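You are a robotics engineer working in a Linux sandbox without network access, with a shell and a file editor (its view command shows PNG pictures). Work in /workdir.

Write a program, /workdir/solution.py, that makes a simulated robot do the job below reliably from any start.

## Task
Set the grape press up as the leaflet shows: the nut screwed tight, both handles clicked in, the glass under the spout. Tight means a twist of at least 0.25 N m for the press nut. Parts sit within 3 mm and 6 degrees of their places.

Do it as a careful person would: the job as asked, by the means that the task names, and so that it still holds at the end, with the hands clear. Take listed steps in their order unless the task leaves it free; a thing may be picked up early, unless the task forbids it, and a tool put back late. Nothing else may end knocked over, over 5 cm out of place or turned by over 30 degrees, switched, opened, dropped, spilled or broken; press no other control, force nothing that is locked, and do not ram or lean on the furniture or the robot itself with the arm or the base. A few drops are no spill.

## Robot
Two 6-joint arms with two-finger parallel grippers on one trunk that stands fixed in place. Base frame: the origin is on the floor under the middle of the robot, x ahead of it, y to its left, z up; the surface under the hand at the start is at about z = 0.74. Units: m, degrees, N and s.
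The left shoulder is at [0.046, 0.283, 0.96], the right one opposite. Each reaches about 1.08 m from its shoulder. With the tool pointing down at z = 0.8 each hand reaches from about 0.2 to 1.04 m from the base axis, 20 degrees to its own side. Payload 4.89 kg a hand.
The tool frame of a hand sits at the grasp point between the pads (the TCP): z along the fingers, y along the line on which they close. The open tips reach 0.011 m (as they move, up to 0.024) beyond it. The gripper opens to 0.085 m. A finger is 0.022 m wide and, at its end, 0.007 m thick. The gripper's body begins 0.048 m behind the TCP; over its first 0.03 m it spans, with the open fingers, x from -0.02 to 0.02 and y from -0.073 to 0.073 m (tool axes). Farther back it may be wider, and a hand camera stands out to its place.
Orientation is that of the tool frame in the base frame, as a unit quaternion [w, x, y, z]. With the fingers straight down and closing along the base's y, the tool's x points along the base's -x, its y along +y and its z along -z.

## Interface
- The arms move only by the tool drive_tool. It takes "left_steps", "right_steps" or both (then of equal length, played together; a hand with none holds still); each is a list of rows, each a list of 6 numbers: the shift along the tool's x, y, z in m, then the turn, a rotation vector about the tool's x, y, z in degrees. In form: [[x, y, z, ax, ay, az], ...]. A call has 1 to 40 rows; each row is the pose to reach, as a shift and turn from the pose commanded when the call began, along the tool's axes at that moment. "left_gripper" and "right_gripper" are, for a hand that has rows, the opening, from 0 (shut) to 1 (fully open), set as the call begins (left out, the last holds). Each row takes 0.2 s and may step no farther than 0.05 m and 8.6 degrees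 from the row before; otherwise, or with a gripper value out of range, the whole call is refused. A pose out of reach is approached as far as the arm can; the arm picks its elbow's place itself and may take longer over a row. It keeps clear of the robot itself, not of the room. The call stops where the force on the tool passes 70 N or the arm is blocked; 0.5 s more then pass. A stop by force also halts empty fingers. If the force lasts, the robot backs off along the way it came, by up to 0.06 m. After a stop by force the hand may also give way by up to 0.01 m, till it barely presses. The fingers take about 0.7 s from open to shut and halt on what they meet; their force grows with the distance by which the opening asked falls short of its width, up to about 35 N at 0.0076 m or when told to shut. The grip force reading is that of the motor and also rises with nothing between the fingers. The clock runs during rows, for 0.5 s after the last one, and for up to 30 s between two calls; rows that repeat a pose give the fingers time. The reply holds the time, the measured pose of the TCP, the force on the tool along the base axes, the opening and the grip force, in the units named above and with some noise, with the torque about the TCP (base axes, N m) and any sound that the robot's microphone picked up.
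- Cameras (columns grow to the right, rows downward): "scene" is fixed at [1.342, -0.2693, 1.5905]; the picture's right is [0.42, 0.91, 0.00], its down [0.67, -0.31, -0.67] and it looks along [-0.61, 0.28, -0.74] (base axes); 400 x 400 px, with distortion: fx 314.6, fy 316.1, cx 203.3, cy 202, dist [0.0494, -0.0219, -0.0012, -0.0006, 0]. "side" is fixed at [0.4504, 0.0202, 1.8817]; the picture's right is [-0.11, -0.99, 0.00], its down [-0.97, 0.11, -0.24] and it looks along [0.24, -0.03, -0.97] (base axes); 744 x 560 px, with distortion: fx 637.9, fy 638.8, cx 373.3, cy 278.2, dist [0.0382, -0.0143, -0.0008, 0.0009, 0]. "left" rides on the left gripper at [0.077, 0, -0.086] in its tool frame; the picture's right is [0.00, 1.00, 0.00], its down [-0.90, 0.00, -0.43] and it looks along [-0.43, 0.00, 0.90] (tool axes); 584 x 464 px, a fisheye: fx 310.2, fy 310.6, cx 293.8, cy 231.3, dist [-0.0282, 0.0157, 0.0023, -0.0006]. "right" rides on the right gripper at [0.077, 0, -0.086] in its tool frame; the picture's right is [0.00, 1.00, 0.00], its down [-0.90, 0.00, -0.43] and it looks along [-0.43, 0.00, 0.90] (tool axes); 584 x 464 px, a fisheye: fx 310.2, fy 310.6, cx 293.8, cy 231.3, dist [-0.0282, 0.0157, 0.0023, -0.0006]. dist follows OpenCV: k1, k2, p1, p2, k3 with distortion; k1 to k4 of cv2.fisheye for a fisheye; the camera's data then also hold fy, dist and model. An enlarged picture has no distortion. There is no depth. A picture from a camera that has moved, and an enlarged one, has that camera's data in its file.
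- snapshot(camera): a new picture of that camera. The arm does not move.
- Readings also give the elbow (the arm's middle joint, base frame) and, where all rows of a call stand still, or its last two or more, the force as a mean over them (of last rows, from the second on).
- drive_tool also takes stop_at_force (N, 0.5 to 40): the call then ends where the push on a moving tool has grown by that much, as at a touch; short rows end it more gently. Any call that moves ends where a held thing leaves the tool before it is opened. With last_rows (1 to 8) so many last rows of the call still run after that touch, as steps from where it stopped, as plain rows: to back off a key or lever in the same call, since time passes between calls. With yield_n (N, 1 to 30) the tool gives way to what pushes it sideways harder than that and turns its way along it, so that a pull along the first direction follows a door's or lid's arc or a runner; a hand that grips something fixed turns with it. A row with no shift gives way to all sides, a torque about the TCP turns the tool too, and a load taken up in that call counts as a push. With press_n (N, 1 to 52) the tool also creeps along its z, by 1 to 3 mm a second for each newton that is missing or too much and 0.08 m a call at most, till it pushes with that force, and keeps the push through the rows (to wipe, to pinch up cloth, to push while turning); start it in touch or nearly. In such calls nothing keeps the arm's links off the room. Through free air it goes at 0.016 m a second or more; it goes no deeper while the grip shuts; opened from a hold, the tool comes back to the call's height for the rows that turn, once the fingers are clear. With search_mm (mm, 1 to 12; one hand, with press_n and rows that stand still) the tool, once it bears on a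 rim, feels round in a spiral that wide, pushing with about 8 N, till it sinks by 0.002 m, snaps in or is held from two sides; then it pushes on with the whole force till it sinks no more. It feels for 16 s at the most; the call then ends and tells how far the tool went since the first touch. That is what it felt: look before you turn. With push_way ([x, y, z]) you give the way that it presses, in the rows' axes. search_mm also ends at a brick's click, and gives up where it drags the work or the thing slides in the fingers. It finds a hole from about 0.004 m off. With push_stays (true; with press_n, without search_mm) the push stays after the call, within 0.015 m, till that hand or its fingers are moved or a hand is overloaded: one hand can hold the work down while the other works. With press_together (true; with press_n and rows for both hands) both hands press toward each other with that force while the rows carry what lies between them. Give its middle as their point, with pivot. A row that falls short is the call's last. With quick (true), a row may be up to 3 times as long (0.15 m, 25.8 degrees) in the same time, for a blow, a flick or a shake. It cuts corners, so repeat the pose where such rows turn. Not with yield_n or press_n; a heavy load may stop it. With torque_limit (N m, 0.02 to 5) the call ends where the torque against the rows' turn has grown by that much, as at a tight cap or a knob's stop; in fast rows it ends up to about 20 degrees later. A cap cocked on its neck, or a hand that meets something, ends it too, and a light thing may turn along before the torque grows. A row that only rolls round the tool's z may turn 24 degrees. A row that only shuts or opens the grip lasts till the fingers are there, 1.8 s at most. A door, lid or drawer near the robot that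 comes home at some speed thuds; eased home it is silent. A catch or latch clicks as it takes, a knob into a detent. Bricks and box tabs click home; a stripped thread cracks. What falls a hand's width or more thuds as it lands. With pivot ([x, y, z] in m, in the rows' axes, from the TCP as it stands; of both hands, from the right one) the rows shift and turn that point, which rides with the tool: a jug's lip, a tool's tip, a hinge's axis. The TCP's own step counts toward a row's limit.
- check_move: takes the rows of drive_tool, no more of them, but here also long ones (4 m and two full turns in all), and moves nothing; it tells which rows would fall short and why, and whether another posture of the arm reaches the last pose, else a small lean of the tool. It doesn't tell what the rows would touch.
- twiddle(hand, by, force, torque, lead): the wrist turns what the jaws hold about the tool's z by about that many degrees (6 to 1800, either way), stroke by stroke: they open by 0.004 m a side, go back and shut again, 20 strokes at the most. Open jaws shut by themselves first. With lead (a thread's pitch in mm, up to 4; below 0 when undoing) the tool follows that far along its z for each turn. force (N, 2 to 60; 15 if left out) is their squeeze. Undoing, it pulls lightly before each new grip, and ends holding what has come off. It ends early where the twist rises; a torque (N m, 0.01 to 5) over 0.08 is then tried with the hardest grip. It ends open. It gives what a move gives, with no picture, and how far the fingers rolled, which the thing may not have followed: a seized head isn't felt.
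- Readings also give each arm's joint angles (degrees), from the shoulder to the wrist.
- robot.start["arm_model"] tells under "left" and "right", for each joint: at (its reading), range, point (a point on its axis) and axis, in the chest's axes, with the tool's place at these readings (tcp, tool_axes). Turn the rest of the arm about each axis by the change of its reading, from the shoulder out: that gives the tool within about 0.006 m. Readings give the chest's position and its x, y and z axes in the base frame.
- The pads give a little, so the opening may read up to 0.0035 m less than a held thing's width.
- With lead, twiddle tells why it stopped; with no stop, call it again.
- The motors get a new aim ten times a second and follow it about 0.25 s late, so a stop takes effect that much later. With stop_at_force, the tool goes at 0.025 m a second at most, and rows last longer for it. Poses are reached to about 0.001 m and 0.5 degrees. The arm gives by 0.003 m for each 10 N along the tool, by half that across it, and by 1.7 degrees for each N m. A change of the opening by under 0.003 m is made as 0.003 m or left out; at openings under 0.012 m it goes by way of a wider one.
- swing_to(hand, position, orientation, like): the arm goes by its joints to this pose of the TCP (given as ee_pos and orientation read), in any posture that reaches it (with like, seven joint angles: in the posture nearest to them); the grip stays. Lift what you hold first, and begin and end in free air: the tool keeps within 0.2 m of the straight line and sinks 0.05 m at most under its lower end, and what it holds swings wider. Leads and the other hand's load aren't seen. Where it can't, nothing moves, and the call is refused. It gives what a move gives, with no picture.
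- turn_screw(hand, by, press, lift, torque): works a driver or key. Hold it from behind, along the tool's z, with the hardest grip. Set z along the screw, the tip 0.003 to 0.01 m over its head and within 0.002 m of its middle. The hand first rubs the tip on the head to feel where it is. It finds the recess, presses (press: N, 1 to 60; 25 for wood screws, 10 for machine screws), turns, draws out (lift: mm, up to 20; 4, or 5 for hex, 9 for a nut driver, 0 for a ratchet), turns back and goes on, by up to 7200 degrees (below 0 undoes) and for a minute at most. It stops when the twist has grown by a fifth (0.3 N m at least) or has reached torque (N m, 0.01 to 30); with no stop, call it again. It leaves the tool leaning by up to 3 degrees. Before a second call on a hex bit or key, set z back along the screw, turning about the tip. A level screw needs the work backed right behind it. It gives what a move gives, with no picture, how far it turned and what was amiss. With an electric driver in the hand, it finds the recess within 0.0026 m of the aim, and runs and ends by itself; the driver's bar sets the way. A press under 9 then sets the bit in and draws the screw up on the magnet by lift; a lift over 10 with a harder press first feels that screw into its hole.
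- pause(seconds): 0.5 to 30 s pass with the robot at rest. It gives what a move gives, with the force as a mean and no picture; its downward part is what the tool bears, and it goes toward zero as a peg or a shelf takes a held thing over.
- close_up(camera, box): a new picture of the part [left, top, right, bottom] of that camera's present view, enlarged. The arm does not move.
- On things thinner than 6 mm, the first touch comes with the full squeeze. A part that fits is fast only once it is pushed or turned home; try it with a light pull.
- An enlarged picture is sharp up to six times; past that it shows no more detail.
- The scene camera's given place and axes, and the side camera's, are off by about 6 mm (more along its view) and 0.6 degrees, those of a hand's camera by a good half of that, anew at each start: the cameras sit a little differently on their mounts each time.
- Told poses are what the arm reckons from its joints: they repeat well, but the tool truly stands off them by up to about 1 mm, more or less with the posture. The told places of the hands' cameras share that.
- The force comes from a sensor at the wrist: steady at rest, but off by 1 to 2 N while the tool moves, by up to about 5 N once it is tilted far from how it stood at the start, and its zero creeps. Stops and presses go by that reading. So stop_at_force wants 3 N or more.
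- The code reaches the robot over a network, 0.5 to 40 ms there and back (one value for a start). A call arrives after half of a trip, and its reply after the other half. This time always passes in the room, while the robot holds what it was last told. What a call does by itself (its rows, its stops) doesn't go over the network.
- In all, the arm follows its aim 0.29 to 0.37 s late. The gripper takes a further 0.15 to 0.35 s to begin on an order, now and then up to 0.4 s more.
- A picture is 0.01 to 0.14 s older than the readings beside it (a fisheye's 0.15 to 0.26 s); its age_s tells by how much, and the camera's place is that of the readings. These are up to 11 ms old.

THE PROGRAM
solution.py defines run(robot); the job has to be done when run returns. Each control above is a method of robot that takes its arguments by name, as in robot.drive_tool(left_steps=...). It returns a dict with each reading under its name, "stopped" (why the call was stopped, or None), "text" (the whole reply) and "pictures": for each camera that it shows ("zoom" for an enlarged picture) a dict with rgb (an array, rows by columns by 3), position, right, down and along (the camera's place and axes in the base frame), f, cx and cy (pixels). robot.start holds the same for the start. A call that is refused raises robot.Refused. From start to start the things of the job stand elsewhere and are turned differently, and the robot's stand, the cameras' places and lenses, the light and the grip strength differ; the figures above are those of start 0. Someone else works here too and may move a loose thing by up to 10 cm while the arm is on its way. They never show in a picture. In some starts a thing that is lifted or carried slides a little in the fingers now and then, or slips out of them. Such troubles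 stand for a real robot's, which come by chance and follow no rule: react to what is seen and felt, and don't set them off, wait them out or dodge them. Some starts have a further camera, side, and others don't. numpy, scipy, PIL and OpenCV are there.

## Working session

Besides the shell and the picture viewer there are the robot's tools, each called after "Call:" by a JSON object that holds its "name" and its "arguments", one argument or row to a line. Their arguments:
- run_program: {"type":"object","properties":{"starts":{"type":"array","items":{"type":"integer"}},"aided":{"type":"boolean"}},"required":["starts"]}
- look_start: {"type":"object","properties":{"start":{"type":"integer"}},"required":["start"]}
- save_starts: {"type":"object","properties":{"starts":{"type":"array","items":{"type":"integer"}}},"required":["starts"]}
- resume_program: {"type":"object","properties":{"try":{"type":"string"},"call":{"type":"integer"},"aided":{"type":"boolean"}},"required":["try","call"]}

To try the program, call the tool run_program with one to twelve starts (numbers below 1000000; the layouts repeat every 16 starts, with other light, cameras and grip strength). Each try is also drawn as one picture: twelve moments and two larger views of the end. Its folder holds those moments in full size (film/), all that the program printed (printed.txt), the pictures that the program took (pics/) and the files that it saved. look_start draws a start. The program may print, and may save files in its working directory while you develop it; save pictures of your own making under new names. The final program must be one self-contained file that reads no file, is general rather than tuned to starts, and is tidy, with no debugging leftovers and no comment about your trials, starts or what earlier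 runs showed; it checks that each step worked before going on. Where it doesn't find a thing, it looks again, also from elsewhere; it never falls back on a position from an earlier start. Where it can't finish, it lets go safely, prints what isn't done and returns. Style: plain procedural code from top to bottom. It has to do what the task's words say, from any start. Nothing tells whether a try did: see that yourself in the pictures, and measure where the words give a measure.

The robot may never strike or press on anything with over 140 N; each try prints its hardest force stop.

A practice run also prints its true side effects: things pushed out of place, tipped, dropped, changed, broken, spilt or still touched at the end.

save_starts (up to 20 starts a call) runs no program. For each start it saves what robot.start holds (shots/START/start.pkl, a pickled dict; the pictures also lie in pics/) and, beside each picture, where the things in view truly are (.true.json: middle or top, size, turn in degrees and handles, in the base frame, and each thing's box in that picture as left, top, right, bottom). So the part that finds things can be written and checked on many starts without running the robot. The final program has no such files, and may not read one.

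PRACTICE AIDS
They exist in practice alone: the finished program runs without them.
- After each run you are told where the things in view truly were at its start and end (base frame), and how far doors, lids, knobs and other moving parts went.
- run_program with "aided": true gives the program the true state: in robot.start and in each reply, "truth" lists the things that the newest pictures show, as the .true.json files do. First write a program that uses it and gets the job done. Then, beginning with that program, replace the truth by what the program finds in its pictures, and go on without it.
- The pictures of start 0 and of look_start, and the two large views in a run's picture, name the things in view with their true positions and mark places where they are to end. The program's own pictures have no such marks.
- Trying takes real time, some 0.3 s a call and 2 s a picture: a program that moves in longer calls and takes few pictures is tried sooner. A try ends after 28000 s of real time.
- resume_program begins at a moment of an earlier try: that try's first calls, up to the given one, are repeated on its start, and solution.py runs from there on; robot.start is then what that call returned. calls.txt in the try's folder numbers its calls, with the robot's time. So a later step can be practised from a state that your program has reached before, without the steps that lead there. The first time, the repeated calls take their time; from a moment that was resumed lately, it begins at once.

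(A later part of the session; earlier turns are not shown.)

```bash
cd /workdir && cat src/60_find.py
```

```text
# ---------------------------------------------------------------- looking at things

def covers_of(job, thing):
    """The triangles of all that may hide some of this thing."""
    near = [other for other in job.things if other is not thing and other.pose is not None
            and other.model not in (TABLE, BOARD) and not other.model.clear
            and np.linalg.norm(centre_of(other) - centre_of(thing)) < other.model.radius + thing.model.radius + 0.12]
    near += [hand_of(arm) for arm in job.arms if arm.held is thing]
    return np.concatenate([np.zeros((0, 3, 3))] + [apply(other.pose, other.model.triangles) for other in near])


def screened(job, views, thing):
    covers = covers_of(job, thing)
    return [changed(view, screens=np.concatenate([view.screens, covers])) for view in views]


def vantages(arm, thing, distance, slants, count):
    """Free poses with a good sight of the thing that differ as much as they can, the nearest first."""
    things, skin, covers = obstacles(arm), carried_skin(arm, FULLY_OPEN), covers_of(arm.job, thing)
    marks = apply(thing.pose, thing.model.skin[::len(thing.model.skin) // 40])
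    poses = [vantage(arm, centre_of(thing), distance, azimuth, slant) for azimuth in range(-180, 180, 30) for slant in slants]
    poses = [pose for pose in poses if posture(arm, pose).ease > 0.3 and room(arm, pose, skin, things, 0.03) > 0.025]
    if not poses:
        return []
    sight = np.array([1 - hidden((pose @ arm.mount)[:3, 3], marks, covers).mean() for pose in poses])
    rolls = np.array([posture(arm, pose).roll for pose in poses])
    apart = np.array([[angle_between((a @ arm.mount)[:3, 2], (b @ arm.mount)[:3, 2]) for b in poses] for a in poses])
    apart = np.minimum(apart, 55) - np.abs(rolls) / 30
    here = posture(arm, arm.aim).roll
    chosen = [int(np.argmax(sight - np.abs(rolls - here) / 900))]
    while len(chosen) < min(count, len(poses)):
        chosen.append(int(np.argmax(apart[chosen].min(0) * sight)))
    return [poses[k] for k in sorted(chosen, key=lambda k: rolls[k], reverse=bool(here > rolls[chosen].mean()))]


def gather(arm, poses, *focus):
    """Views from those of the poses to which there is a free way."""
    return [look(arm, *focus) for pose in poses if travel(arm, pose)]


def close_views(arm, thing, slants, count, radius):
    """Views from several sides of the ball with this radius round a thing."""
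    for distance in (0.2, 0.26, 0.33):
        poses = vantages(arm, thing, distance, slants, count)
        if len(poses) == count:
            break
    return gather(arm, poses, centre_of(thing), radius)


def overview(arm, targets, distance, steepest=12):
    """Wide views of these places from high above."""
    poses = []
    for target in targets:
        choice = [vantage(arm, np.array(target), distance, 0, slant) for slant in range(steepest, steepest + 38, 5)]
        poses += [pose for pose in choice if posture(arm, pose).ease > 0.2][:1]
    return gather(arm, poses)


def refit(job, views, thing, twins=(), level=False):
    """Correct a thing's pose by close views; returns whether they show it."""
    views = screened(job, views, thing)
    found = best_fit(views, thing.kind, thing.pose, 0.005, twins, level)
    borne = sorted(support([view], thing.model, found.pose) for view in views)
    print("refit", thing.kind.name, show(found.pose), round(found.support, 2), np.round(borne, 2))
    if len(views) < 2 or found.support < 0.9 * thing.kind.least or borne[-2] < 0.6 * thing.kind.least:
        return False
    thing.pose = found.pose
    return True


def call_arm(job, place):
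    """The arm on whose side of the press this place lies; the other one is sent out of its way."""
    arm = job.arms[0 if place[1] > job.press.pose[1, 3] else 1]
    park(other_arm(arm))
    return arm


# ---------------------------------------------------------------- the press

def on_press(job, part):
    return inverse(job.press.pose) @ part.pose


def lies_on_press(job, part):
    place = apply(inverse(job.press.pose), centre_of(part))
    return np.linalg.norm(place[:2]) < 0.115 and place[2] > 0.07


def set_press(job, pose):
    """Note where the press is, and with it all that is mounted on it."""
    for part in job.parts:
        if part.seat:
            part.pose = pose @ on_press(job, part)
    job.press.pose = pose


def refit_press(job, views, reach, mounted=()):
    """Correct the press's pose by views of it and of these mounted parts; returns whether all views show it."""
    model = joined([Record(model=FINE_PRESS, pose=np.eye(4))]
                   + [Record(model=part.model, pose=on_press(job, part)) for part in mounted if not part.model.clear])
    views = screened(job, views, job.press)
    spread = (reach / MM, reach / MM, 0.7, 0.15, 0.15, reach / MM / 2)
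    pose = fit_pose(views, model, job.press.pose, reach, spread, 1200)
    borne = [support([view], model, pose, 1200, 1.6) for view in views]
    print("press", step_text(pose, job.press.pose), np.round(borne, 2))
    if not views or min(borne) < 0.33:
        return False
    set_press(job, pose)
    return True


def find_press(arm):
    job = arm.job
    for x, y in ((0.66, 0.03), (0.56, 0.12), (0.76, 0.12), (0.66, -0.1)):
        views = overview(arm, [(x, y * arm.side, TABLE_HEIGHT + 0.1)], 0.42)
        volume = edge_volume(views, np.array([0.3, -0.4, TABLE_HEIGHT]), np.array([1.0, 0.4, TABLE_HEIGHT + 0.15]), 0.004)
        found = pick_out(views, volume, PRESS_KIND, [TABLE_HEIGHT], 1, [])
        if found:
            print("found press", show(found[0].pose), round(found[0].support, 2))
            return set_press(job, found[0].pose)
    raise RuntimeError("the press isn't to be seen")


def sight_press(arm):
    """See from several sides where the press stands; if it has moved far, find it anew."""
    job = arm.job
    for _ in range(3):
        views = gather(arm, vantages(arm, job.press, 0.32, (12, 32, 50), 3), centre_of(job.press), 0.125)
        if refit_press(job, views, 0.002) or refit_press(job, views, 0.014):
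            return
        find_press(arm)
    raise RuntimeError("the press can't be made out")


def calibrate(arm):
    """Find how the arm's camera truly sits on its mount, from views of the press."""
    job, loose = arm.job, (20, 20, 1, 0.1, 0.1, 5)
    for _ in range(4):
        find_press(arm)
        poses = vantages(arm, job.press, 0.3, (12, 32, 55), 4) + vantages(arm, job.press, 0.23, (12, 32), 3)[::-1]
        views = gather(arm, poses, centre_of(job.press), 0.125)
        pose = job.press.pose
        for reach in (0.014, 0.008, 0.004):
            pose = fit_pose(views, PRESS, pose, reach, loose, 500, True)
            pose = fit_pose(views, FINE_PRESS, pose, 0.002, loose, 1200, True)
        borne = [support([view], FINE_PRESS, pose, 1200) for view in views]
        print("calibration", arm.name, np.round(borne, 2))
        if len(views) > 3 and min(borne) > max(0.3, 0.6 * max(borne)):
            arm.correction = inverse(views[0].tool @ arm.mount) @ views[0].camera
            return set_press(job, pose)
    raise RuntimeError(f"the {arm.name} camera can't be calibrated")


# ---------------------------------------------------------------- the things on the table

NEAR_PLACES = ((0.54, 0.2), (0.69, 0.2), (0.84, 0.2), (0.84, 0.36), (0.69, 0.36), (0.54, 0.36))
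ALL_PLACES = ((0.44, 0.02), (0.44, 0.17), (0.6, 0.17), (0.76, 0.17), (0.9, 0.02), (0.9, 0.17), (0.9, 0.33), (0.76, 0.33),
              (0.76, 0.47), (0.6, 0.47), (0.6, 0.33), (0.44, 0.33), (0.44, 0.47))


def survey(arm, places):
    """Wide views of places on the arm's side of the table, told by their x and their way out from the press."""
    middle = arm.job.press.pose[1, 3]
    return overview(arm, [(x, middle + arm.side * y, TABLE_HEIGHT) for x, y in places], 0.39)


def search_box(views):
    """The corners of the space above the table that these views show."""
    corners = np.concatenate([on_level(view, [(0, 0), (0, 1), (1, 0), (1, 1)] * view.size, TABLE_HEIGHT) for view in views])
    return (np.r_[np.maximum(corners.min(0)[:2], (0.3, -0.7)), TABLE_HEIGHT],
            np.r_[np.minimum(corners.max(0)[:2], (1.1, 0.7)), TABLE_HEIGHT + 0.07])


def busy_patterns(job):
    """The triangles of the basket and the print, whose many edges would mislead a search."""
    return [apply(thing.pose, top.triangles) for thing, top in ((job.press, PRESS_TOP), (job.leaflet, LEAFLET_TOP))
            if thing.pose is not None]


def find_leaflet(job):
    """Find the leaflet, which stands behind the work; returns the views that were taken of it."""
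    views, low = [], np.array([job.press.pose[0, 3] + 0.05, -0.7, TABLE_HEIGHT])
    high = np.array([1.25, 0.7, TABLE_HEIGHT + 0.275])
    for x, distance in ((0.97, 0.56), (0.9, 0.45)):
        for arm in job.arms:
            targets = [(x, job.press.pose[1, 3] + arm.side * y, TABLE_HEIGHT + 0.13) for y in (0.1, 0.32)]
            views += overview(arm, targets, distance, 45)
            park(arm)
        volume = edge_volume(views, low, high, 0.008, [apply(job.press.pose, PRESS_TOP.triangles)])
        for found in pick_out(views, volume, LEAFLET_KIND, [TABLE_HEIGHT], 6, [job.press]):
            job.leaflet.pose = found.pose
            print("found leaflet", show(found.pose), round(found.support, 2))
            return views
    return []


def find_boards(job, views):
    """Find the two parts boards, which bear the stands and the holder."""
    def trust(board):
        return 1 if any(clearance(fixture.pose[None, :3, 3], [board], 0.01) < 0.008
                        for fixture in job.fixtures if fixture.pose is not None) else 0.5

    volume = edge_volume(views, *search_box(views), 0.003, busy_patterns(job))
    for board, found in zip(job.boards, pick_out(views, volume, BOARD_KIND, [TABLE_HEIGHT], 2, [job.press], trust)):
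        board.pose = frame((*found.pose[:2, 3], TABLE_HEIGHT), found.pose[:3, :3])
        print("found board", show(board.pose), round(found.support, 2))


def standing(job):
    return [thing for thing in job.things if thing.pose is not None and thing.model is not TABLE]


def find_missing(job, views, volume, kind, floors, trust, tumbled):
    """Pick out those things of a kind whose places aren't known."""
    missing = [thing for thing in job.things if thing.kind is kind and thing.pose is None]
    if missing:
        for thing, found in zip(missing, pick_out(views, volume, kind, floors, len(missing), standing(job), trust, tumbled)):
            thing.pose = found.pose
            erase(volume, thing)
            print("found" + " on the press" * (len(floors) > 2), kind.name, show(thing.pose), round(found.support, 2))


def credit(job, part):
    """How far a find is trusted: the less, the more often a close look has shown nothing there."""
    return 0.85 ** sum(kind is part.kind and np.linalg.norm(centre_of(part) - place) < 0.02 for kind, place in job.doubts)


def find_parts(job, views, kinds=SEARCH_ORDER, tumbled=None):
    """Find those parts, and their holders, whose places aren't known. One kind may have tumbled any way up."""
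    if not views:
        return
    volume = edge_volume(views, *search_box(views), 0.002, busy_patterns(job), 0.16)
    for thing in job.parts + job.fixtures:
        if thing.pose is not None and thing not in [arm.held for arm in job.arms]:
            erase(volume, thing)
    for kind in kinds:
        floors = [TABLE_HEIGHT + BOARD_HEIGHT] + [TABLE_HEIGHT] * bool(kind.grips)
        find_missing(job, views, volume, kind, floors, partial(credit, job), kind is tumbled)


def search_round(job, place, kind):
    corners = ((-0.06, -0.07), (0.06, -0.07), (0.06, 0.07), (-0.06, 0.07))
    views = overview(call_arm(job, place), [(place[0] + x, place[1] + y, TABLE_HEIGHT) for x, y in corners], 0.36)
    find_parts(job, views, tumbled=kind)


def search_table(job, kind=None):
    views = []
    for arm in job.arms:
        park(other_arm(arm))
        views += survey(arm, ALL_PLACES)
    find_parts(job, views, tumbled=kind)
    if job.grate.pose is None:
        job.grate.pose = job.holder.pose


def search_press(arm):
    """Look whether the parts that are missing lie on the press."""
    def trust(part):
        return 1 if -0.004 < clearance(apply(part.pose, part.model.skin), standing(job), 0.012) < 0.011 else 0.5

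    job, place = arm.job, arm.job.press.pose[:3, 3]
    if any(part.pose is None for part in job.parts):
        views = gather(arm, vantages(arm, job.press, 0.3, (15, 30), 4), place + 0.15 * UP, 0.125)
        volume = edge_volume(views, place + (-0.12, -0.12, 0.08), place + (0.12, 0.12, 0.26), 0.002)
        for kind in PART_KINDS:
            find_missing(job, screened(job, views, changed(job.press)), volume, kind,
                         place[2] + np.arange(0.08, 0.21, 0.005), trust, True)


LOW_SLANTS = (56, 64, 72)


def lies_under_tray(job, part):
    place = apply(inverse(job.press.pose), centre_of(part))
    return np.linalg.norm(place[:2]) < 0.085 and place[2] < 0.07


def search_under_tray(job, kind):
    """Look from low at both sides whether a missing part of this kind has got under the tray."""
    grid = np.mgrid[-90:91:2, -90:91:2, 14:15].reshape(3, -1).T * MM
    spots = apply(job.press.pose, grid[np.linalg.norm(grid, axis=1) < 0.09])
    space = Record(model=UNDER_TRAY, pose=job.press.pose)
    for arm, part in product(job.arms, job.parts):
        if part.kind is kind and part.pose is None:
            park(other_arm(arm))
            views = close_views(arm, space, LOW_SLANTS[1:], 3, 0.1)
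            covers = [apply(job.press.pose, UNDERFRAME.triangles)]
            matches = [match for view in views for match in slanting_matches(view, kind, spots, covers)]
            for found in sift(screened(job, views, space), kind, matches, 0.003, 1, standing(job), partial(credit, job)):
                part.pose = found.pose
                print("found under the tray", kind.name, show(part.pose), round(found.support, 2))


def grounded(job, part, pose):
    """The pose, made to rest on the table, a board or the press's base if the part seems sunk into one."""
    ground = [thing for thing in job.things if thing.model in (TABLE, BOARD, PRESS) and thing.pose is not None]
    plumb = max((side * axis for axis in pose[:3, :3].T for side in BOTH), key=lambda axis: axis[2])
    middle = frame(apply(pose, part.model.middle))
    flat = middle @ frame(axes=swing(plumb, UP)) @ inverse(middle) @ pose if angle_between(plumb, UP) < 4 else pose
    sunk = -clearance(apply(flat, part.model.skin), ground, 0)
    lifted = raised(flat, sunk)
    return lifted if sunk > 0 and clearance(apply(lifted, part.model.skin), ground, 0) > -0.2 * MM else pose


def lose(part):
    part.last_seen, part.pose, part.seat = centre_of(part), None, None


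def locate(job, kind):
    """A loose part of this kind, the arm that is to take it, and close views of it."""
    searches = [search_under_tray, search_table, lambda job, kind: search_press(call_arm(job, job.press.pose[:3, 3]))]
    for _ in range(10):
        loose = [part for part in job.parts if part.kind is kind and not part.seat]
        known = [part for part in loose if part.pose is not None]
        lost = [part for part in loose if part.pose is None and part.last_seen is not None]
        if lost:
            place, lost[0].last_seen = lost[0].last_seen, None
            search_round(job, place, kind)
        elif known:
            part = min(known, key=lambda part: (not lies_on_press(job, part),
                                                len(part.tried) + np.linalg.norm(on_press(job, part)[:2, 3])))
            arm = call_arm(job, centre_of(part))
            slants = LOW_SLANTS if lies_under_tray(job, part) else (15, 30, 45)
            views = close_views(arm, part, slants, 2, part.model.radius + 0.02)
            if refit(job, views, part, kind.twins):
                part.pose = grounded(job, part, part.pose)
                return part, arm, views
            job.doubts.append((kind, centre_of(part)))
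            lose(part)
        elif searches:
            searches.pop(0)(job, kind)
        else:
            break
    raise RuntimeError(f"no loose {kind.name} is to be seen")
```

```bash
cd /workdir && sed -n 1,260p src/70_hold.py
```

```text
# ---------------------------------------------------------------- planning grips

TAKING_SPARE = 0.012
LEAVING_SPARE = 0.008
BACK = shift(z=-0.045)
LIFT = 0.05


def merit(arm, poses, opening, things):
    """How well the hand fits at these poses: by its least room, its ease and its roll. None if it doesn't."""
    stances = [posture(arm, pose) for pose in poses]
    ease, free = min(stance.ease for stance in stances), 0.006
    for pose in poses if ease > 0.05 else ():
        free = room(arm, pose, hand_at(opening).skin, things, free)
        if free < 0.0008:
            return None
    return -0.004 / free + 2 * min(ease, 0.6) - abs(stances[0].roll) / 300 if ease > 0.05 else None


def sight_is_free(arm, tool, things, margin):
    """Whether the things leave this margin round the first stretch of the camera's sight toward the fingers."""
    return clearance(np.linspace((tool @ arm.mount)[:3, 3], tool[:3, 3], 11)[:7], things, margin) >= margin


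def levelling(tool, width):
    """A small turn about the finger tips that brings the line on which they close nearer to level."""
    angle = np.clip(np.degrees(np.arctan(-tool[2, 1] / tool[2, 2])), -15, 15)
    return shift(z=tip_reach(width) - 0.005) @ spin(x=angle) @ shift(z=0.005 - tip_reach(width))


def holds(arm, part, pose, grips, spare, offsets=(LIFT * UP,), askew=False):
    """The grips with which the hand fits round the part at this pose and at these offsets from it, each with
    its merit and the fingers' opening, for each of the poses that are the same to the part; the best first.
    With askew, the fingers may come at a leaning part a little askew and turn it into line as they close."""
    things, found = obstacles(arm, part), []
    if len(part.kind.alike) > 2 and angle_between(pose[:3, 2], UP) > 2:
        level = unit(np.cross(UP, pose[:3, 2]))
        pose = frame(pose[:3, 3], np.array([np.cross(level, pose[:3, 2]), level, pose[:3, 2]]).T)
    for grip, alike in product(grips, part.kind.alike):
        square = pose @ alike @ grip.pose
        ways = [(np.eye(4), spare, 0, things), (np.eye(4), spare / 2, 2, things)] if square[2, 2] < -0.2 else []
        if ways and askew and 0.12 < abs(square[2, 1]) < 0.6:
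            ways.append((levelling(square, grip.width), spare, 3, things + [part]))
        for skew, gap, fine, around in ways:
            tool = square @ skew
            poses = [tool, tool @ shift(z=-0.02), tool @ BACK] + [shift(*offset) @ tool for offset in offsets]
            worth = merit(arm, poses, grip.width + gap, around)
            if worth is not None:
                worth -= fine + grip.cost + 3 * part.tried.count(grip) + (not sight_is_free(arm, tool, things, 0.025))
                found.append(Record(grip=grip, pose=pose @ alike, skew=skew, opening=grip.width + gap, merit=worth))
                break
    return sorted(found, key=lambda hold: -hold.merit)


def way_out(job, part):
    """The offsets by which a part is lifted; from under the tray or the spout it is drawn outward first.
    None if there is no such way."""
    if lies_on_press(job, part):
        return [LIFT * UP]
    skin, outward = apply(part.pose, part.model.skin), unit((centre_of(part) - job.press.pose[:3, 3]) * (1, 1, 0))
    for way in np.outer((0, 0.015, 0.03, 0.05), outward):
        low = [way * share + 4 * MM * UP for share in (0.5, 1) if way.any()]
        if all(clearance(skin + offset, [job.press], MM) > 0 for offset in low) and all(
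                clearance(skin + way + height * UP, [job.press], 3 * MM) > 2 * MM for height in (0.02, 0.035, LIFT)):
            return low[1:] + [way + LIFT * UP]
    return None


def ways_to_take(arm, part):
    lifts = way_out(arm.job, part)
    return holds(arm, part, part.pose, part.kind.grips, TAKING_SPARE, lifts, askew=True) if lifts else []


def before(hold):
    """The tool's pose from which the fingers advance to a hold."""
    return hold.pose @ hold.grip.pose @ hold.skew @ BACK


def fingertip_poses(arm, point, away, offsets, things):
    """Poses that lay the tips of the shut fingers on a point from above, if need be slanting in the level
    direction away, and that are free at these offsets too; the best first."""
    found = []
    for slant, roll in product((0, 12, 24, 36), range(-120, 121, 20)):
        way = unit(np.tan(np.radians(slant)) * unit(away) - UP)
        tool = rolled(arm, point - way * tip_reach(0), way, roll)
        worth = merit(arm, [shift(*offset) @ tool for offset in [0.002 * UP, *offsets]], 0, things)
        if worth is not None:
            found.append((worth - slant / 12, tool))
    return [tool for _, tool in sorted(found, key=lambda pair: -pair[0])]


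def best_per_grip(found):
    return {hold.grip: hold for hold in found[::-1]}


def plans_between(starts, ends):
    """Pairs of holds with the same grip, the best first."""
    ends = best_per_grip(ends)
    plans = [(start, ends[start.grip]) for start in starts if start.grip in ends]
    return sorted(plans, key=lambda plan: -plan[0].merit - plan[1].merit)


def standing_things(arm, part):
    return [thing for thing in obstacles(arm, part) if thing.model not in (TABLE, BOARD)]


def free_spots(arm, part):
    """The freest spots of the arm's parts board."""
    job, things = arm.job, standing_things(arm, part)
    boards = [board for board in job.boards if board.pose is not None and (board.pose - job.press.pose)[1, 3] * arm.side > 0]
    spots = [apply(board.pose, (x, y, BOARD_HEIGHT)) for board in boards
             for x in np.linspace(-0.085, 0.085, 5) for y in np.linspace(-0.07, 0.07, 5)]
    return sorted(spots, key=lambda spot: -clearance(spot + np.outer((0.01, 0.05, 0.1), UP), things, 0.13))[:4]


def free_places(arm, part):
    """Poses in which the part could be put down on the freest spots."""
    things, poses = standing_things(arm, part), []
    for spot, yaw in product(free_spots(arm, part), range(0, 360, 45)):
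        pose = resting(part.model, turn((0, 0, yaw)) @ turn((*part.kind.rests[0][:2], 0)), spot)
        if clearance(apply(pose, part.model.skin), things, 0.011) > 0.01:
            poses.append(pose)
    return poses


def plans_aside(arm, part, starts, ends=None):
    """Plans that put the part on the board; if ends are given, so that it can be taken there for one of them."""
    choices = []
    for pose in free_places(arm, part):
        plans = plans_between(starts, holds(arm, part, pose, best_per_grip(starts), LEAVING_SPARE))
        onward = plans
        if plans and ends:
            onward = plans_between(holds(arm, part, pose, best_per_grip(ends), TAKING_SPARE), ends)
        if onward:
            choices.append((sum(hold.merit for hold in plans[0] + onward[0]), plans))
        if len(choices) == 6:
            break
    return max(choices, key=lambda choice: choice[0], default=(0, []))[1]


def hands_apart(first, second):
    """Whether two hands, each a tool's pose and an opening, can come and go without touching."""
    hands = [Record(model=hand_at(first[1]), pose=first[0] @ shift(z=-way)) for way in (0, 0.02, 0.045)]
    return all(clearance(apply(second[0] @ shift(z=-way), hand_at(second[1]).skin), hands, 0.004) > 0.003
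               for way in (0, 0.02, 0.045))


def meetings(giver, part, given, wanted):
    """Poses of a part in the air at which both arms can hold it, at these poses in its frame; the best first."""
    job, taker = giver.job, other_arm(giver)
    across = unit(given[:3, 2] - wanted[:3, 2])
    normal = unit(np.cross(across, given[:3, 2] + wanted[:3, 2] - 0.25 * given[:3, 0] - 0.15 * wanted[:3, 0]))
    level = np.array([-giver.side * Y, -UP, giver.side * X]).T @ np.array([across, np.cross(normal, across), normal])
    choices = []
    for x, y, z, yaw, lean in product((0.55, 0.67), (0.28, -0.28), (0.2, 0.27, 0.34), range(-60, 61, 20), (0, 25, 50, -25)):
        axes = turn((0, 0, yaw)) @ turn((0, -lean, 0)) @ level
        pose = frame((x, job.press.pose[1, 3] + y, TABLE_HEIGHT + z) - axes @ part.model.middle, axes)
        tools = ((giver, pose @ given), (taker, pose @ wanted), (giver, pose @ given @ BACK), (taker, pose @ wanted @ BACK))
        ease = min(posture(arm, tool).ease for arm, tool in tools)
        if ease > 0.2 and all(tool[2, 2] < 0.2 for _, tool in tools):
            choices.append((min(ease, 0.7) - 3 * z - abs(lean) / 250 - max(tool[2, 2] for _, tool in tools) / 2, pose))
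    things = obstacles(giver, part)[:-1]
    free = (pose for _, pose in sorted(choices, key=lambda choice: -choice[0])
            if link_room(posture(giver, pose @ given), posture(taker, pose @ wanted)) > 0.03
            and all(stance_room(posture(arm, tool), tool, hand_at(FULLY_OPEN).skin[::3], things, 0.04) > 0.03
                    for arm, tool in ((giver, pose @ given), (taker, pose @ wanted))))
    return list(islice(free, 3))


def plans_across(giver, part, starts, ends):
    """Plans by which the other arm gets the part from the giver's hand, held as one of the ends needs it."""
    plans = []
    pairs = product(best_per_grip(starts).values(), best_per_grip(ends).values(), part.kind.alike)
    for start, end, alike in sorted(pairs, key=lambda pair: -pair[0].merit - pair[1].merit):
        given, wanted = start.grip.pose, alike @ end.grip.pose
        opening = end.grip.width + TAKING_SPARE
        if angle_between(given[:3, 2], wanted[:3, 2]) > 60 and hands_apart((given, start.opening), (wanted, opening)):
            for pose in meetings(giver, part, given, wanted):
                plans.append((start, end, pose, changed(end, pose=pose @ alike, opening=opening)))
        if len(plans) > 8:
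            break
    return plans


# ---------------------------------------------------------------- taking and putting down

def let_go(arm, opening):
    """Open the fingers and draw them back."""
    arm.held = None
    drive(arm, [arm.aim] * 3, opening)
    glide(arm, straight(arm.aim, arm.aim @ BACK, 0.015))


def seize(arm, part, hold, views=()):
    """Look at the part once more from close by, and close the fingers on it."""
    grip, part.pose = hold.grip, hold.pose
    part.tried.append(grip)
    print("hold", round(hold.merit, 2), round(grip.cost, 2), round(hold.opening - grip.width, 3), turn_vector(hold.skew[:3, :3]).round()[0], grip.pose[:3].round(3).tolist())
    go_to(arm, before(hold), hold.opening)
    last = [look(arm, centre_of(part), part.model.radius + 0.01)]
    spread = (5, 5, 5, 5, 5, 5) if views else (0.7, 0.7, 0.7, 1, 1, 1)
    views = screened(arm.job, [*views, *last, *last], part)
    pose = fit_pose(views, part.model, part.pose, 0.002, spread)
    borne = support(views[-1:], part.model, pose, slack=2.5)
    print("before taking", step_text(pose, part.pose), round(borne, 2))
    if borne < 0.7 * part.kind.least:
        lose(part)
        raise RuntimeError(f"the {part.kind.name} has moved")
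    if len(part.kind.alike) > 2:
        pose[:3, :3] = swing(part.pose[:3, 2], pose[:3, 2]) @ part.pose[:3, :3]
    part.pose = grounded(arm.job, part, pose)
    goal = part.pose @ grip.pose @ hold.skew
    blocked = feel(arm, goal @ shift(z=2.5 * MM * grip.shallow), 5, 0.004) and np.linalg.norm((arm.aim - goal)[:3, 3]) > 0.003
    short = (inverse(arm.aim) @ goal)[2, 3]
    if not blocked:
        drive(arm, [arm.aim] * 4, 0)
    print("grip", arm.opening, round(short * 1000, 1), reading(arm, "gripper_force"), reading(arm, "wrist_force"))
    if blocked or not -0.004 < arm.opening - grip.width < 0.003:
        let_go(arm, hold.opening)
        raise RuntimeError(f"the fingers didn't get round the {part.kind.name}")
    arm.held, arm.grip, arm.grasp = part, grip, shift(z=short) @ inverse(grip.pose)
    part.tried.remove(grip)


def set_down(arm):
    """Lower the held part as it hangs until it touches, and let it go."""
    part = arm.held
    feel(arm, raised(arm.aim, TABLE_HEIGHT + 0.02 - arm.aim[2, 3]), 3, 0.003)
    let_go(arm, arm.opening + LEAVING_SPARE)
    lose(part)


def take(arm, part, plans, views):
    """Seize the part and lift it, by the first plan to which there is a way; returns that plan."""
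    plan = next((plan for plan in plans[:8] if route(arm, before(plan[0]), plan[0].opening)), plans[0])
    seize(arm, part, plan[0], views)
    part.source, lifts = centre_of(part), [shift(*offset) @ arm.aim for offset in way_out(arm.job, part) or [LIFT * UP]]
    if any(feel(arm, pose, 12, 0.005) for pose in lifts) or not check_hold(arm):
        part.tried.append(arm.grip)
        set_down(arm)
        raise RuntimeError(f"the {part.kind.name} doesn't lift well")
    return plan


def check_hold(arm):
    """See how the held part sits in the fingers, and whether it has slid; returns whether it could be made out."""
    part, start, borne = arm.held, arm.grasp, 0
    if not sight_is_free(arm, arm.aim, obstacles(arm), 0.008):
        return True
    view = look(arm, centre_of(part), part.model.radius + 0.01)
    own = [changed(view, camera=arm.mount @ arm.correction, screens=hand_at(arm.opening).screens)]
    text = []
    for span in (0.3, 4, 10):
        grasp = fit_pose(own, part.model, start, max(span, 1.5) * MM, (span, 0.3, span, 0.3, 2 * span, 1))
        better = support(own, part.model, grasp, slack=2.5)
        text += [step_text(grasp, start), round(better, 2)] if span < 1 or better > 1.1 * borne else []
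        if better > max((1 + span / 24) * borne, 0.65 * part.kind.least):
            arm.grasp, borne = grasp, better
            text.append("SLID" * (span > 1))
    print("in hand", *text)
```

```bash
cd /workdir && sed -n 261,500p src/70_hold.py
```

```text
    part.pose = view.tool @ arm.grasp
    return borne > 0


def put_down(arm, pose, opening):
    """Put the held part down at this pose."""
    part = arm.held
    go_to(arm, raised(pose, LIFT) @ inverse(arm.grasp))
    check_hold(arm)
    glide(arm, straight(arm.aim, raised(pose, LIFT) @ inverse(arm.grasp), 0.01))
    if not feel(arm, raised(pose, 0.01) @ inverse(arm.grasp), 5, 0.004):
        feel(arm, raised(arm.aim, -0.03), 3, 0.001)
    let_go(arm, opening)
    print("put down", part.kind.name, show(part.pose))


def put_aside(arm):
    """Put the held part on a free spot of the board: in its usual way of lying if that can be done, else as it hangs."""
    part = arm.held
    if check_hold(arm):
        if plans := plans_aside(arm, part, [Record(grip=changed(arm.grip, pose=inverse(arm.grasp)), merit=0)]):
            return put_down(arm, plans[0][1].pose, arm.grip.width + LEAVING_SPARE)
    travel(arm, raised(arm.aim, LIFT))
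    for spot in [*free_spots(arm, part), part.source]:
        if travel(arm, rolled(arm, np.r_[spot[:2], arm.aim[2, 3]], -UP, posture(arm, arm.aim).roll)):
            return set_down(arm)
    raise RuntimeError(f"there is no place for the {part.kind.name}")


def clear_away(job, part):
    """Take a part off the press and put it on a board."""
    for arm in sorted(job.arms, key=lambda arm: np.linalg.norm(centre_of(part) - arm.base)):
        park(other_arm(arm))
        if plans := plans_aside(arm, part, ways_to_take(arm, part)):
            part.seat = None
            end = take(arm, part, plans, ())[1]
            put_down(arm, end.pose, end.opening)
            return search_press(arm)
    raise RuntimeError(f"the {part.kind.name} can't be taken off the press")


def hand_over(giver, part, plans, views):
    """Take the part with one arm and pass it to the other; returns the hold that it is to end in."""
    taker, start = other_arm(giver), take(giver, part, plans, views)[0]
    for _, end, pose, hold in [plan for plan in plans if plan[0] is start]:
        if travel(giver, pose @ inverse(giver.grasp)) and route(taker, before(hold), hold.opening) and check_hold(giver):
            seize(taker, part, changed(hold, pose=part.pose @ inverse(pose) @ hold.pose))
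            let_go(giver, start.opening)
            park(giver)
            return end
    part.tried.append(start.grip)
    raise RuntimeError(f"the hands can't meet to turn the {part.kind.name} over")


def rough_holds(arm, part):
    """Ways to pinch a part just as it lies, with fingers that close level, or to lay the shut fingers' tips on it.
    Each has its merit, the tool's pose and the fingers' opening; the best first."""
    things, centre, found = obstacles(arm), centre_of(part), []
    for azimuth, slant in product(range(0, 360, 15), (0, 25, 45, 60, 68)):
        facing, pitch = frame(centre, turn((0, 0, azimuth))), spin(y=180 - slant)
        skin = apply(inverse(facing) @ part.pose, part.model.skin)
        corners = [(np.array([0, 0, skin[np.hypot(skin[:, 0], skin[:, 1]) < 0.012, 2].max() + 0.004]), False)]
        for ahead in np.linspace(skin[:, 0].min() + 0.008, 0.006, 3):
            top = skin[skin[:, 0] < ahead + 0.005, 2].max()
            corners.append((np.array([ahead, 0, max(top - 0.018, skin[:, 2].min() + 0.002)]), True))
        for (corner, pinch), flip in product(corners, (0, 180)):
            tips = frame(corner) @ pitch @ shift(x=-0.011 if pinch or slant else 0)
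            local = apply(inverse(tips), skin)
            between = (np.abs(local[:, 0]) < 0.011) & (local[:, 2] < 0) & (local[:, 2] > -0.037)
            if pinch and (between.sum() < 8 or np.ptp(skin[between, 2]) < 0.005 or np.ptp(local[between, 1]) > 0.07):
                continue
            sides = np.percentile(local[between, 1], (0, 100)) if pinch else np.zeros(2)
            tool = facing @ tips @ shift(y=sides.mean(), z=-tip_reach(0)) @ spin(z=flip)
            opening = np.ptp(sides) + TAKING_SPARE * pinch
            worth = merit(arm, [tool @ shift(z=-back) for back in (0, 0.02, 0.05, 0.09)], opening, things)
            if worth is not None:
                worth += 4 * pinch - slant / 40 - abs(corner[0]) / 0.02 - opening / 0.04
                found.append(Record(merit=worth, tool=tool, opening=opening))
    return sorted(found, key=lambda hold: -hold.merit)


def plan_drag(arm, part):
    """A rough hold, and the offsets by which it takes the part to a more open place; None if there is none."""
    things, standing = obstacles(arm, part), standing_things(arm, part)
    skin, centre, choice = apply(part.pose, part.model.skin), centre_of(part), rough_holds(arm, part)
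    inward = unit(np.r_[arm.job.press.pose[:2, 3] + (0, 0.28 * arm.side), centre[2]] - centre)
    ways = [turn((0, 0, angle)) @ (length * X) for angle in range(0, 360, 20) for length in (0.045, 0.09, 0.13)]
    ways.sort(key=lambda way: 0.15 * np.linalg.norm(way) - 0.1 * way @ inward
              - clearance(centre + way + np.outer((0.03, 0.07, 0.1), UP), standing, 0.08))
    for pinch, way, lift in product((True, False), ways[:24], (3 * MM, 0.016)):
        path = [lift * UP + share * way for share in np.linspace(0, 1, 7)]
        if (pinch or lift < 0.01) and all(clearance(skin + offset, things, MM) > 0 for offset in path[1:]):
            for hold in [hold for hold in choice if bool(hold.opening) == pinch][:25]:
                poses = [shift(*offset) @ hold.tool for offset in path]
                if merit(arm, poses + [poses[-1] @ BACK], hold.opening, things) is not None:
                    return hold, ([path[0], path[-1]] if pinch else [way])
    return None


def drag(arm, part, hold, offsets):
    """Draw a part that no proper grip fits into the open: pinched, or under the tips of the shut fingers."""
    print("drag", part.kind.name, np.round(offsets, 3).tolist(), show(hold.tool), round(hold.opening, 3), round(hold.merit, 1))
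    go_to(arm, hold.tool @ BACK @ BACK, hold.opening)
    feel(arm, hold.tool, 5, 0.005)
    if hold.opening:
        drive(arm, [arm.aim] * 4, 0)
        print("pinched", arm.opening)
        for pose in [shift(*offset) @ arm.aim for offset in offsets]:
            feel(arm, pose, 10, 0.005)
        feel(arm, raised(arm.aim, -0.035), 3, 0.002)
    elif feel(arm, raised(arm.aim, -0.012), 3):
        press_down(arm, straight(arm.aim, shift(*offsets[0]) @ arm.aim, 0.003), 4)
    glide(arm, [raised(arm.aim, 2 * MM)])
    part.pose = shift(*offsets[-1]) @ part.pose
    lose(part)
    let_go(arm, hold.opening)


def fetch(job, seat):
    """Take a part for this seat; if need be, put it down elsewhere first or pass it from hand to hand.
    Returns the arm that has it and the hold that it is to end in."""
    offsets = seat.way @ job.press.pose[:3, :3].T
    for _ in range(4):
        part, near, views = locate(job, seat.kind)
        starts, ends = {}, {}
        for arm in (near, other_arm(near)):
            park(other_arm(arm))
            ends[arm] = holds(arm, part, job.press.pose @ goal_of(job, seat), part.kind.grips, LEAVING_SPARE, offsets)
            starts[arm] = ways_to_take(arm, part)
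            print("holds", arm.name, len(starts[arm]), len(ends[arm]))
            if plans := plans_between(starts[arm], ends[arm]):
                return arm, take(arm, part, plans, views)[1]
        for arm in starts:
            if plans := ends[arm] and plans_aside(arm, part, starts[arm], ends[arm]):
                park(other_arm(arm))
                end = take(arm, part, plans, views)[1]
                put_down(arm, end.pose, end.opening)
                break
            if plans := plans_across(arm, part, starts[arm], ends[other_arm(arm)]):
                park(other_arm(arm))
                return other_arm(arm), hand_over(arm, part, plans, views)
        else:
            for arm in starts if None in part.tried and any(ends.values()) else ():
                park(other_arm(arm))
                if plan := plan_drag(arm, part):
                    drag(arm, part, *plan)
                    break
            part.tried.append(None)
    raise RuntimeError(f"there is no way to hold the {seat.kind.name}")


# ---------------------------------------------------------------- mounting

PROBES = np.array([(0, 0), (1, 0), (-1, 0), (0, 1), (0, -1), (2, 0), (-2, 0), (1, 1), (-1, -1), (1, -1), (-1, 1)]) * 1.1 * MM


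def seat_tool(arm, goal, offset=(0, 0, 0)):
    """The tool's pose with the held part at goal, shifted by offset; both in the press's frame."""
    return arm.job.press.pose @ shift(*offset) @ goal @ inverse(arm.grasp)


def height_over(arm, goal):
    return (on_press(arm.job, arm.held) - goal)[2, 3]


def check_seat(arm, goal):
    """Look at the held part, then at the press round goal; returns whether the press could be made out."""
    job = arm.job
    if not check_hold(arm):
        raise RuntimeError(f"the {arm.held.kind.name} doesn't sit well in the fingers")
    view = look(arm, apply(job.press.pose, goal[:3, 3] * (0.7, 0.7, 0.8)), 0.1)
    return refit_press(job, [view], 0.003, [part for part in job.parts if part.seat])


def bring(arm, seat, goal):
    """Carry the held part along the seat's way in, looking at both ends of it; returns whether that way was free."""
    go_to(arm, seat_tool(arm, goal, seat.way[0]))
    if not check_seat(arm, goal):
        sight_press(arm)
        go_to(arm, seat_tool(arm, goal, seat.way[0]))
        check_hold(arm)
    if any(feel(arm, seat_tool(arm, goal, offset), 6, 0.006) for offset in seat.way[1:]):
        return False
    check_seat(arm, goal)
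    return not feel(arm, seat_tool(arm, goal, seat.way[-1]), 6)


def settle(arm, seat, goal):
    """Lower the held part into its seat; where it lands on a rim, lift it and try a little to the side.
    Returns whether it is in."""
    for number, probe in enumerate(PROBES):
        tool = seat_tool(arm, goal @ shift(*probe), seat.way[-1] * (1, 1, 0))
        if number:
            glide(arm, [raised(arm.aim, 6 * MM)] * 2 + [raised(tool, height_over(arm, goal) + 6 * MM)])
        feel(arm, raised(tool, -seat.slack), 4, 0.001)
        print("touch", round(height_over(arm, goal) * 1000, 1), reading(arm, "wrist_force"))
        if height_over(arm, goal) < seat.slack:
            return True
    return False


def slide_in(arm, goal):
    """Slide the held part, which stands on the press's base, to its goal; less far if it rides up there."""
    level = height_over(arm, goal)
    for short in (0, 2 * MM):
        glide(arm, [raised(arm.aim, MM)])
        feel(arm, raised(seat_tool(arm, goal, (short, 0, 0)), height_over(arm, goal)), 3, 0.001)
        feel(arm, raised(arm.aim, -4 * MM), 3, 0.001)
        print("slid", show(on_press(arm.job, arm.held)), round(level * 1000, 1), reading(arm, "wrist_force"))
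        if height_over(arm, goal) < level + 0.8 * MM:
            return


def mount(job, seat):
    """Fetch a part and set it in its seat; returns the arm that did."""
    arm, hold = fetch(job, seat)
    part, goal = arm.held, inverse(job.press.pose) @ hold.pose
    for _ in range(2):
        if bring(arm, seat, goal) and settle(arm, seat, goal):
            if seat.way[-1][0]:
                slide_in(arm, goal)
            let_go(arm, hold.opening)
            part.seat, part.fast, part.proven, part.tried = seat, False, False, []
            return arm
        glide(arm, straight(arm.aim, raised(arm.aim, max(seat.way[-1][2] - height_over(arm, goal), 0.005)), 0.005))
    part.tried.append(hold.grip)
    seat.jams += 1
    raise RuntimeError(f"the {part.kind.name} doesn't go in")
```

```bash
cd /workdir && cat src/80_steps.py
```

```text
# ---------------------------------------------------------------- checking the work

SLOT_PLAY = 4


def occupant(job, seat):
    return next((part for part in job.parts if part.seat is seat), None)


def layer(job, number):
    return [seat for seat in job.seats if seat.layer == number]


def column(job, number):
    """The seats of a layer; in the stack, with all those beneath it."""
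    return [seat for seat in job.seats if seat.layer == number or 0 < seat.layer < number <= NUT_LAYER]


def upright(pose, place):
    """The upright pose over a place, with this pose's height and heading."""
    return frame((*place[:2], pose[2, 3]), turn((0, 0, heading(pose[:3, 0]))))


def place_of(job, seat):
    """Where a seat is on the press; those of the handles go with the nut."""
    if seat.kind is HANDLE_KIND:
        return upright(on_press(job, job.nut), (0, 0)) @ seat.pose
    return seat.pose


def drifts(job, seat):
    """For each part that a block's notches are to straddle: how far it lies off, along the block, where they cross."""
    found = {}
    for lower in layer(job, seat.layer - 1):
        part = occupant(job, lower)
        crossing = apply(lower.pose, part.model.middle) + seat.pose[:3, 3] * (1, 1, 0)
        places = [apply(on_press(job, part) @ alike @ inverse(lower.pose), crossing) for alike in part.kind.alike]
        found[part] = min((place - crossing for place in places), key=np.linalg.norm) @ seat.pose[:3, 0]
    return found


def goal_of(job, seat):
    """Where a part is best brought: a block goes with the layer beneath it."""
    return seat.pose @ shift(np.mean([*drifts(job, seat).values()])) if seat.kind is BLOCK_KIND else place_of(job, seat)


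def sits_well(job, part):
    """Whether a part is near its place; the first tries at a seat are held to a closer measure."""
    seat, pose = part.seat, on_press(job, part)
    place = place_of(job, seat)
    gap = apply(pose, part.model.middle) - apply(place, part.model.middle)
    gap[2] -= np.clip(gap[2], -seat.travel, 0)
    angle = angle_between(pose[:3, 2], UP)
    if part.kind in (GRATE_KIND, HALF_KIND, BLOCK_KIND):
        angle = min(np.degrees(np.linalg.norm(difference(pose @ alike, place)[3:])) for alike in part.kind.alike)
    angle -= SLOT_PLAY * (part.kind is GRATE_KIND)
    print("SITS", part.kind.name, (gap * 1000).round(1), round(angle, 1))
    strictness = 0.75 if seat.misses < 2 and not part.proven else 1
    return np.linalg.norm(gap) < 3 * MM * strictness and angle < 6 * strictness


def judge(job, views, parts, thorough):
    """Those of these mounted parts that the views show, and those that are in place. A part that was proven
    and bears parts that sit well must still be level, and counts as in place even if they hide it."""
    seen, good = [], []
    headings = [spin(z=angle) for angle in range(12, 180, 12)]
    shifts = [shift(x, y) for x, y in product((-0.012, 0, 0.012), repeat=2) if x or y]
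    for part in parts[::-1]:
        load = [other for other in parts if part.seat.layer < other.seat.layer < NUT_LAYER]
        pinned = bool(part.proven and load and all(other in good for other in load))
        twins = headings if part is job.nut else () if part.proven else part.kind.twins
        if refit(job, views, part, twins, pinned) or thorough and not pinned and refit(job, views, part, shifts):
            seen.append(part)
        if sits_well(job, part) if part in seen else pinned:
            good.append(part)
    return seen, good


def inspect(arm, seats):
    """Look at the parts in these seats; those that aren't in place count as loose again. Returns whether all are."""
    job = arm.job
    parts = [occupant(job, seat) for seat in seats if occupant(job, seat)]
    for count in (2, 4) if parts else ():
        views = close_views(arm, parts[-1], (30, 45), count, 0.085)
        refit_press(job, views, 0.002)
        seen, good = judge(job, views, parts, count > 2)
        if len(good) == len(parts):
            break
    for part in parts:
        part.proven = part in good
        if not part.proven:
            print("The", part.kind.name, "isn't in its place.")
            part.seat.misses += 1
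            part.seat = None
            if part not in seen:
                lose(part)
    return all(part.seat for part in parts)


def audit(arm):
    """Check the press and what is mounted on it, but for a stack that the nut has closed."""
    job = arm.job
    sight_press(arm)
    search_press(arm)
    for number in (HANDLE_LAYER if job.closed else NUT_LAYER, 0, HANDLE_LAYER + 1):
        if not inspect(arm, column(job, number)):
            search_press(arm)


# ---------------------------------------------------------------- the nut and the handles

THREAD_PITCH = 0.0017
NUT_HOME = 0.2037
NUT_TORQUE = 0.42


def twist(arm, angle, **options):
    """Turn the tool and the nut clockwise about the spindle; returns whether that was stopped."""
    start, axis, nut = arm.aim, arm.job.press.pose, arm.job.nut
    count = int(angle / 6) + 1
    poses = [axis @ spin(z=-angle * (k + 1) / count) @ inverse(axis) @ start for k in range(count)]
    stopped = drive(arm, poses + poses[-1:] * 2, **options)
    turned = (heading(start[:3, 1]) - heading(arm.aim[:3, 1]) + 90) % 360 - 90
    nut.pose = nut.pose @ spin(z=-turned)
    nut.pose[2, 3] = max(nut.pose[2, 3] - THREAD_PITCH * turned / 360, axis[2, 3] + NUT_HOME)
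    return stopped is not None


def grip_nut(arm):
    """Grip the nut's hub with the wrist wound back; returns what the torque reads with free fingers."""
    job, grip = arm.job, NUT_KIND.grips[0]
    job.nut.pose = upright(job.nut.pose, job.press.pose[:3, 3])
    tool = min((job.nut.pose @ alike @ grip.pose for alike in NUT_KIND.alike),
               key=lambda tool: abs(posture(arm, tool).roll + 75))
    go_to(arm, raised(tool, 0.03), grip.width + TAKING_SPARE)
    if feel(arm, tool, 6, 0.004) and (arm.aim - tool)[2, 3] > 0.004:
        raise RuntimeError("the fingers didn't get round the nut")
    zero = reading(arm, "torque")[2]
    drive(arm, [arm.aim] * 4, 0)
    return zero


def tighten(arm, nut):
    """Screw the nut down stroke by stroke, and turn on in small steps until it takes the full twist."""
    arm.job.closed = True
    for _ in range(24):
        zero, felt = grip_nut(arm), 0
        stopped = twist(arm, min(180, 160 - posture(arm, arm.aim).roll), press_n=3, torque_limit=0.15)
        print("stroke", arm.opening, round(posture(arm, arm.aim).roll), show(on_press(arm.job, nut)), reading(arm, "torque"), reading(arm, "wrist_force"))
        for _ in range(15 if stopped else 0):
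            if felt > NUT_TORQUE or posture(arm, arm.aim).roll > 165:
                break
            twist(arm, 4)
            felt = reading(arm, "torque")[2] - zero
            print("fine", round(felt, 2), reading(arm, "wrist_force"))
        drive(arm, [arm.aim] * 3, arm.opening + TAKING_SPARE)
        glide(arm, straight(arm.aim, raised(arm.aim, 0.03), 0.015))
        if felt > NUT_TORQUE:
            break
    if not inspect(arm, [nut.seat]) or felt < NUT_TORQUE or on_press(arm.job, nut)[2, 3] > NUT_HOME + 2.5 * MM:
        raise RuntimeError("the nut isn't tight")


def click(arm, handle):
    """Press the handle home with the tips of the shut fingers."""
    job = arm.job
    top = apply(job.press.pose @ place_of(job, handle.seat), (0, 0, HANDLE.corners[:, 2].max()))
    tools = fingertip_poses(arm, top, (top - arm.base) * (1, 1, 0), [0.03 * UP], obstacles(arm, handle))
    if not tools:
        raise RuntimeError("the handle is out of reach")
    tool = tools[0]
    go_to(arm, raised(tool, 0.03), 0)
    if not feel(arm, raised(tool, -0.007), 4, 0.002):
        raise RuntimeError("the handle isn't to be felt")
    print("top", ((arm.aim - tool)[:3, 3] * 1000).round(1))
    for force in (20, 27, 34):
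        press_down(arm, [arm.aim] * 6, force)
        print("push", force, ((arm.aim - tool)[:3, 3] * 1000).round(1), reading(arm, "wrist_force"))
        if snapped := "snap" in job.reply["text"]:
            break
    sunk = (arm.aim - tool)[2, 3] < 0.5 * MM
    glide(arm, straight(arm.aim, raised(tool, 0.04), 0.01))
    if not (inspect(arm, layer(job, HANDLE_LAYER)) and (snapped or sunk)):
        raise RuntimeError("the handle hasn't clicked in")


# ---------------------------------------------------------------- the job

NUT_LAYER = 5
HANDLE_LAYER = 6


def make_seat(number, kind, place, yaw, way, slack=3, travel=0, fasten=None):
    """A place for a part, and the offsets by which the part gets there, in the press's frame (mm).
    It may come to rest within slack of that height, and goes down by travel as it is fastened."""
    return Record(layer=number, kind=kind, pose=frame(np.array(place) * MM, turn((0, 0, yaw))), way=np.array(way) * MM,
                  slack=slack * MM, travel=travel * MM, fasten=fasten, misses=0, jams=0)


def leaflet_steps():
    """The seats in the leaflet's order."""
    return [make_seat(0, GRATE_KIND, (92.5, 0, 78.3), 0, [(25, 0, 155), (5, 0, 60), (0, 0, 23)], 6),
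            *[make_seat(1, HALF_KIND, (0, 0, 130), 90 - 90 * side,
                        [(0, 14 * side, 110), (0, 14 * side, 30), (0, 0, 22)], 4) for side in BOTH],
            *[make_seat(2, BLOCK_KIND, (27 * side, 0, 162), 90, [(0, 0, 80), (0, 0, 12)]) for side in BOTH],
            *[make_seat(3, BLOCK_KIND, (0, 27 * side, 174.2), 0, [(0, 0, 68), (0, 0, 12)]) for side in BOTH],
            make_seat(4, PLATE_KIND, (0, 0, 183.6), 0, [(0, 0, 70), (0, 0, 48)]),
            make_seat(5, NUT_KIND, (0, 0, 214), 0, [(0, 0, 40), (0, 0, 18)], 4, 11, tighten),
            *[make_seat(6, HANDLE_KIND, (48 * side, 0, 37), 0, [(0, 0, 45), (0, 0, 19)], 4, 1, click) for side in BOTH],
            make_seat(7, GLASS_KIND, (133, 0, 14), 0, [(17, 0, 55), (12, 0, 6)])]


def make_thing(kind):
    """A thing whose place isn't known yet. A part has a seat once it is mounted, is proven once it has been
    seen there, and is fast once it is screwed down or clicked in."""
    return Record(kind=kind, model=kind.model, pose=None, last_seen=None, source=None, tried=[],
                  seat=None, proven=False, fast=False)


def make_job(robot):
    job = Record(robot=robot, reply=robot.start, seats=leaflet_steps(), doubts=[], surveyed=False, closed=False)
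    job.press, job.leaflet, *job.boards = map(make_thing, (PRESS_KIND, LEAFLET_KIND, BOARD_KIND, BOARD_KIND))
    job.fixtures = [make_thing(kind) for kind in (HOLDER_KIND, STAND_KIND, STAND_KIND)]
    job.parts = [make_thing(kind) for kind in PART_KINDS for _ in range(kind.count)]
    table = Record(kind=None, model=TABLE, pose=shift(z=TABLE_HEIGHT))
    job.things = [table, job.press, job.leaflet, *job.boards, *job.fixtures, *job.parts]
    job.grate, job.nut, job.holder = (next(thing for thing in job.things if thing.kind is kind)
                                      for kind in (GRATE_KIND, NUT_KIND, HOLDER_KIND))
    job.arms = [make_arm(job, name) for name in ("left", "right")]
    return job


def get_bearings(job):
    """Calibrate the cameras and find everything on the table."""
    for arm in job.arms:
        arm.correction = np.eye(4)
        park(arm)
    find_press(job.arms[0])
    sights, views = find_leaflet(job), []
    for arm in job.arms:
        views += survey(arm, NEAR_PLACES)
        park(arm)
    for arm in job.arms:
        calibrate(arm)
        park(arm)
    for view in sights + views:
        view.camera = view.camera @ view.arm.correction
    if sights:
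        job.leaflet.pose = best_fit(sights, LEAFLET_KIND, job.leaflet.pose, 0.012).pose
        print("refound leaflet", show(job.leaflet.pose))
    find_parts(job, views, SEARCH_ORDER[:5])
    find_boards(job, views)
    find_parts(job, views)
    job.grate.pose = job.holder.pose
    if any(part.pose is None for part in job.parts):
        search_table(job)
    job.surveyed = True


def open_seats(job):
    """The seats whose parts are missing or not yet fastened."""
    return [seat for seat in job.seats if not occupant(job, seat) or seat.fasten and not occupant(job, seat).fast]


def working_arm(job):
    """The arm that is nearer to the press; the other one is sent out of its way."""
    arm = min(job.arms, key=lambda arm: np.linalg.norm((arm.aim - job.press.pose)[:2, 3]))
    park(other_arm(arm))
    return arm


def in_the_way(job, seat):
    """The parts that have to come off the press before this seat is filled, the topmost first."""
    parts = [part for part in job.parts if part.pose is not None and lies_on_press(job, part)
             and (not part.seat or 0 < seat.layer < part.seat.layer)]
    if [part.kind for part in parts] == [seat.kind] and not parts[0].seat and all(part.pose is not None for part in job.parts):
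        return []
    return sorted(parts, key=lambda part: -centre_of(part)[2])


def fill(job, seat):
    """Do the next thing that this seat needs."""
    part = occupant(job, seat)
    if part:
        arm = min(job.arms, key=lambda arm: np.linalg.norm(centre_of(part) - arm.base))
        park(other_arm(arm))
        seat.fasten(arm, part)
        part.fast = True
    elif seat.jams > 1 and seat.kind is BLOCK_KIND:
        seat.jams, off = 0, drifts(job, seat)
        max(off, key=lambda lower: abs(off[lower])).seat = None
    elif cover := in_the_way(job, seat):
        clear_away(job, cover[0])
    elif not inspect(mount(job, seat), column(job, seat.layer)):
        raise RuntimeError("a part has to be set again")


def recover(job):
    """After a setback: empty the hands and, if one of them was at the press, check what stands there."""
    arm = working_arm(job)
    at_press = np.linalg.norm((arm.aim - job.press.pose)[:2, 3]) < 0.2
    for each in job.arms:
        if each.held:
            put_aside(each)
    for seat, part in product(open_seats(job)[:1], job.parts):
        place = job.press.pose @ place_of(job, seat)
        if (part.kind is seat.kind and part.pose is None and part.last_seen is not None and not occupant(job, seat)
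                and np.linalg.norm((part.last_seen - place[:3, 3])[:2]) < 0.05):
            part.pose, part.seat, part.proven, part.fast = place, seat, False, False
    if at_press:
        audit(arm)


def withdraw(job):
    """Put down what is still held and take the hands away."""
    for arm in job.arms:
        try:
            if arm.held:
                set_down(arm)
            park(arm)
        except (RuntimeError, job.robot.Refused) as setback:
            print("Setback:", setback)


def work(job):
    setbacks, shaken, checked = Counter(), False, False
    while max(setbacks.values(), default=0) < 8 and not checked:
        try:
            if not job.surveyed:
                get_bearings(job)
                freeze(job, "bearings")
            elif shaken:
                recover(job)
            elif open_seats(job):
                fill(job, open_seats(job)[0])
                freeze(job, "open%d" % len(open_seats(job)))
            else:
                audit(working_arm(job))
                checked = not open_seats(job)
            shaken = False
        except (RuntimeError, ValueError, LookupError, job.robot.Refused) as setback:
            print("Setback:", setback)
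            setbacks[len(open_seats(job))] += 1
            shaken = True
            freeze(job, "setback%d" % setbacks.total())
    withdraw(job)
    for seat in open_seats(job):
        print("Not done: the", seat.kind.name, "isn't in its place.")
```

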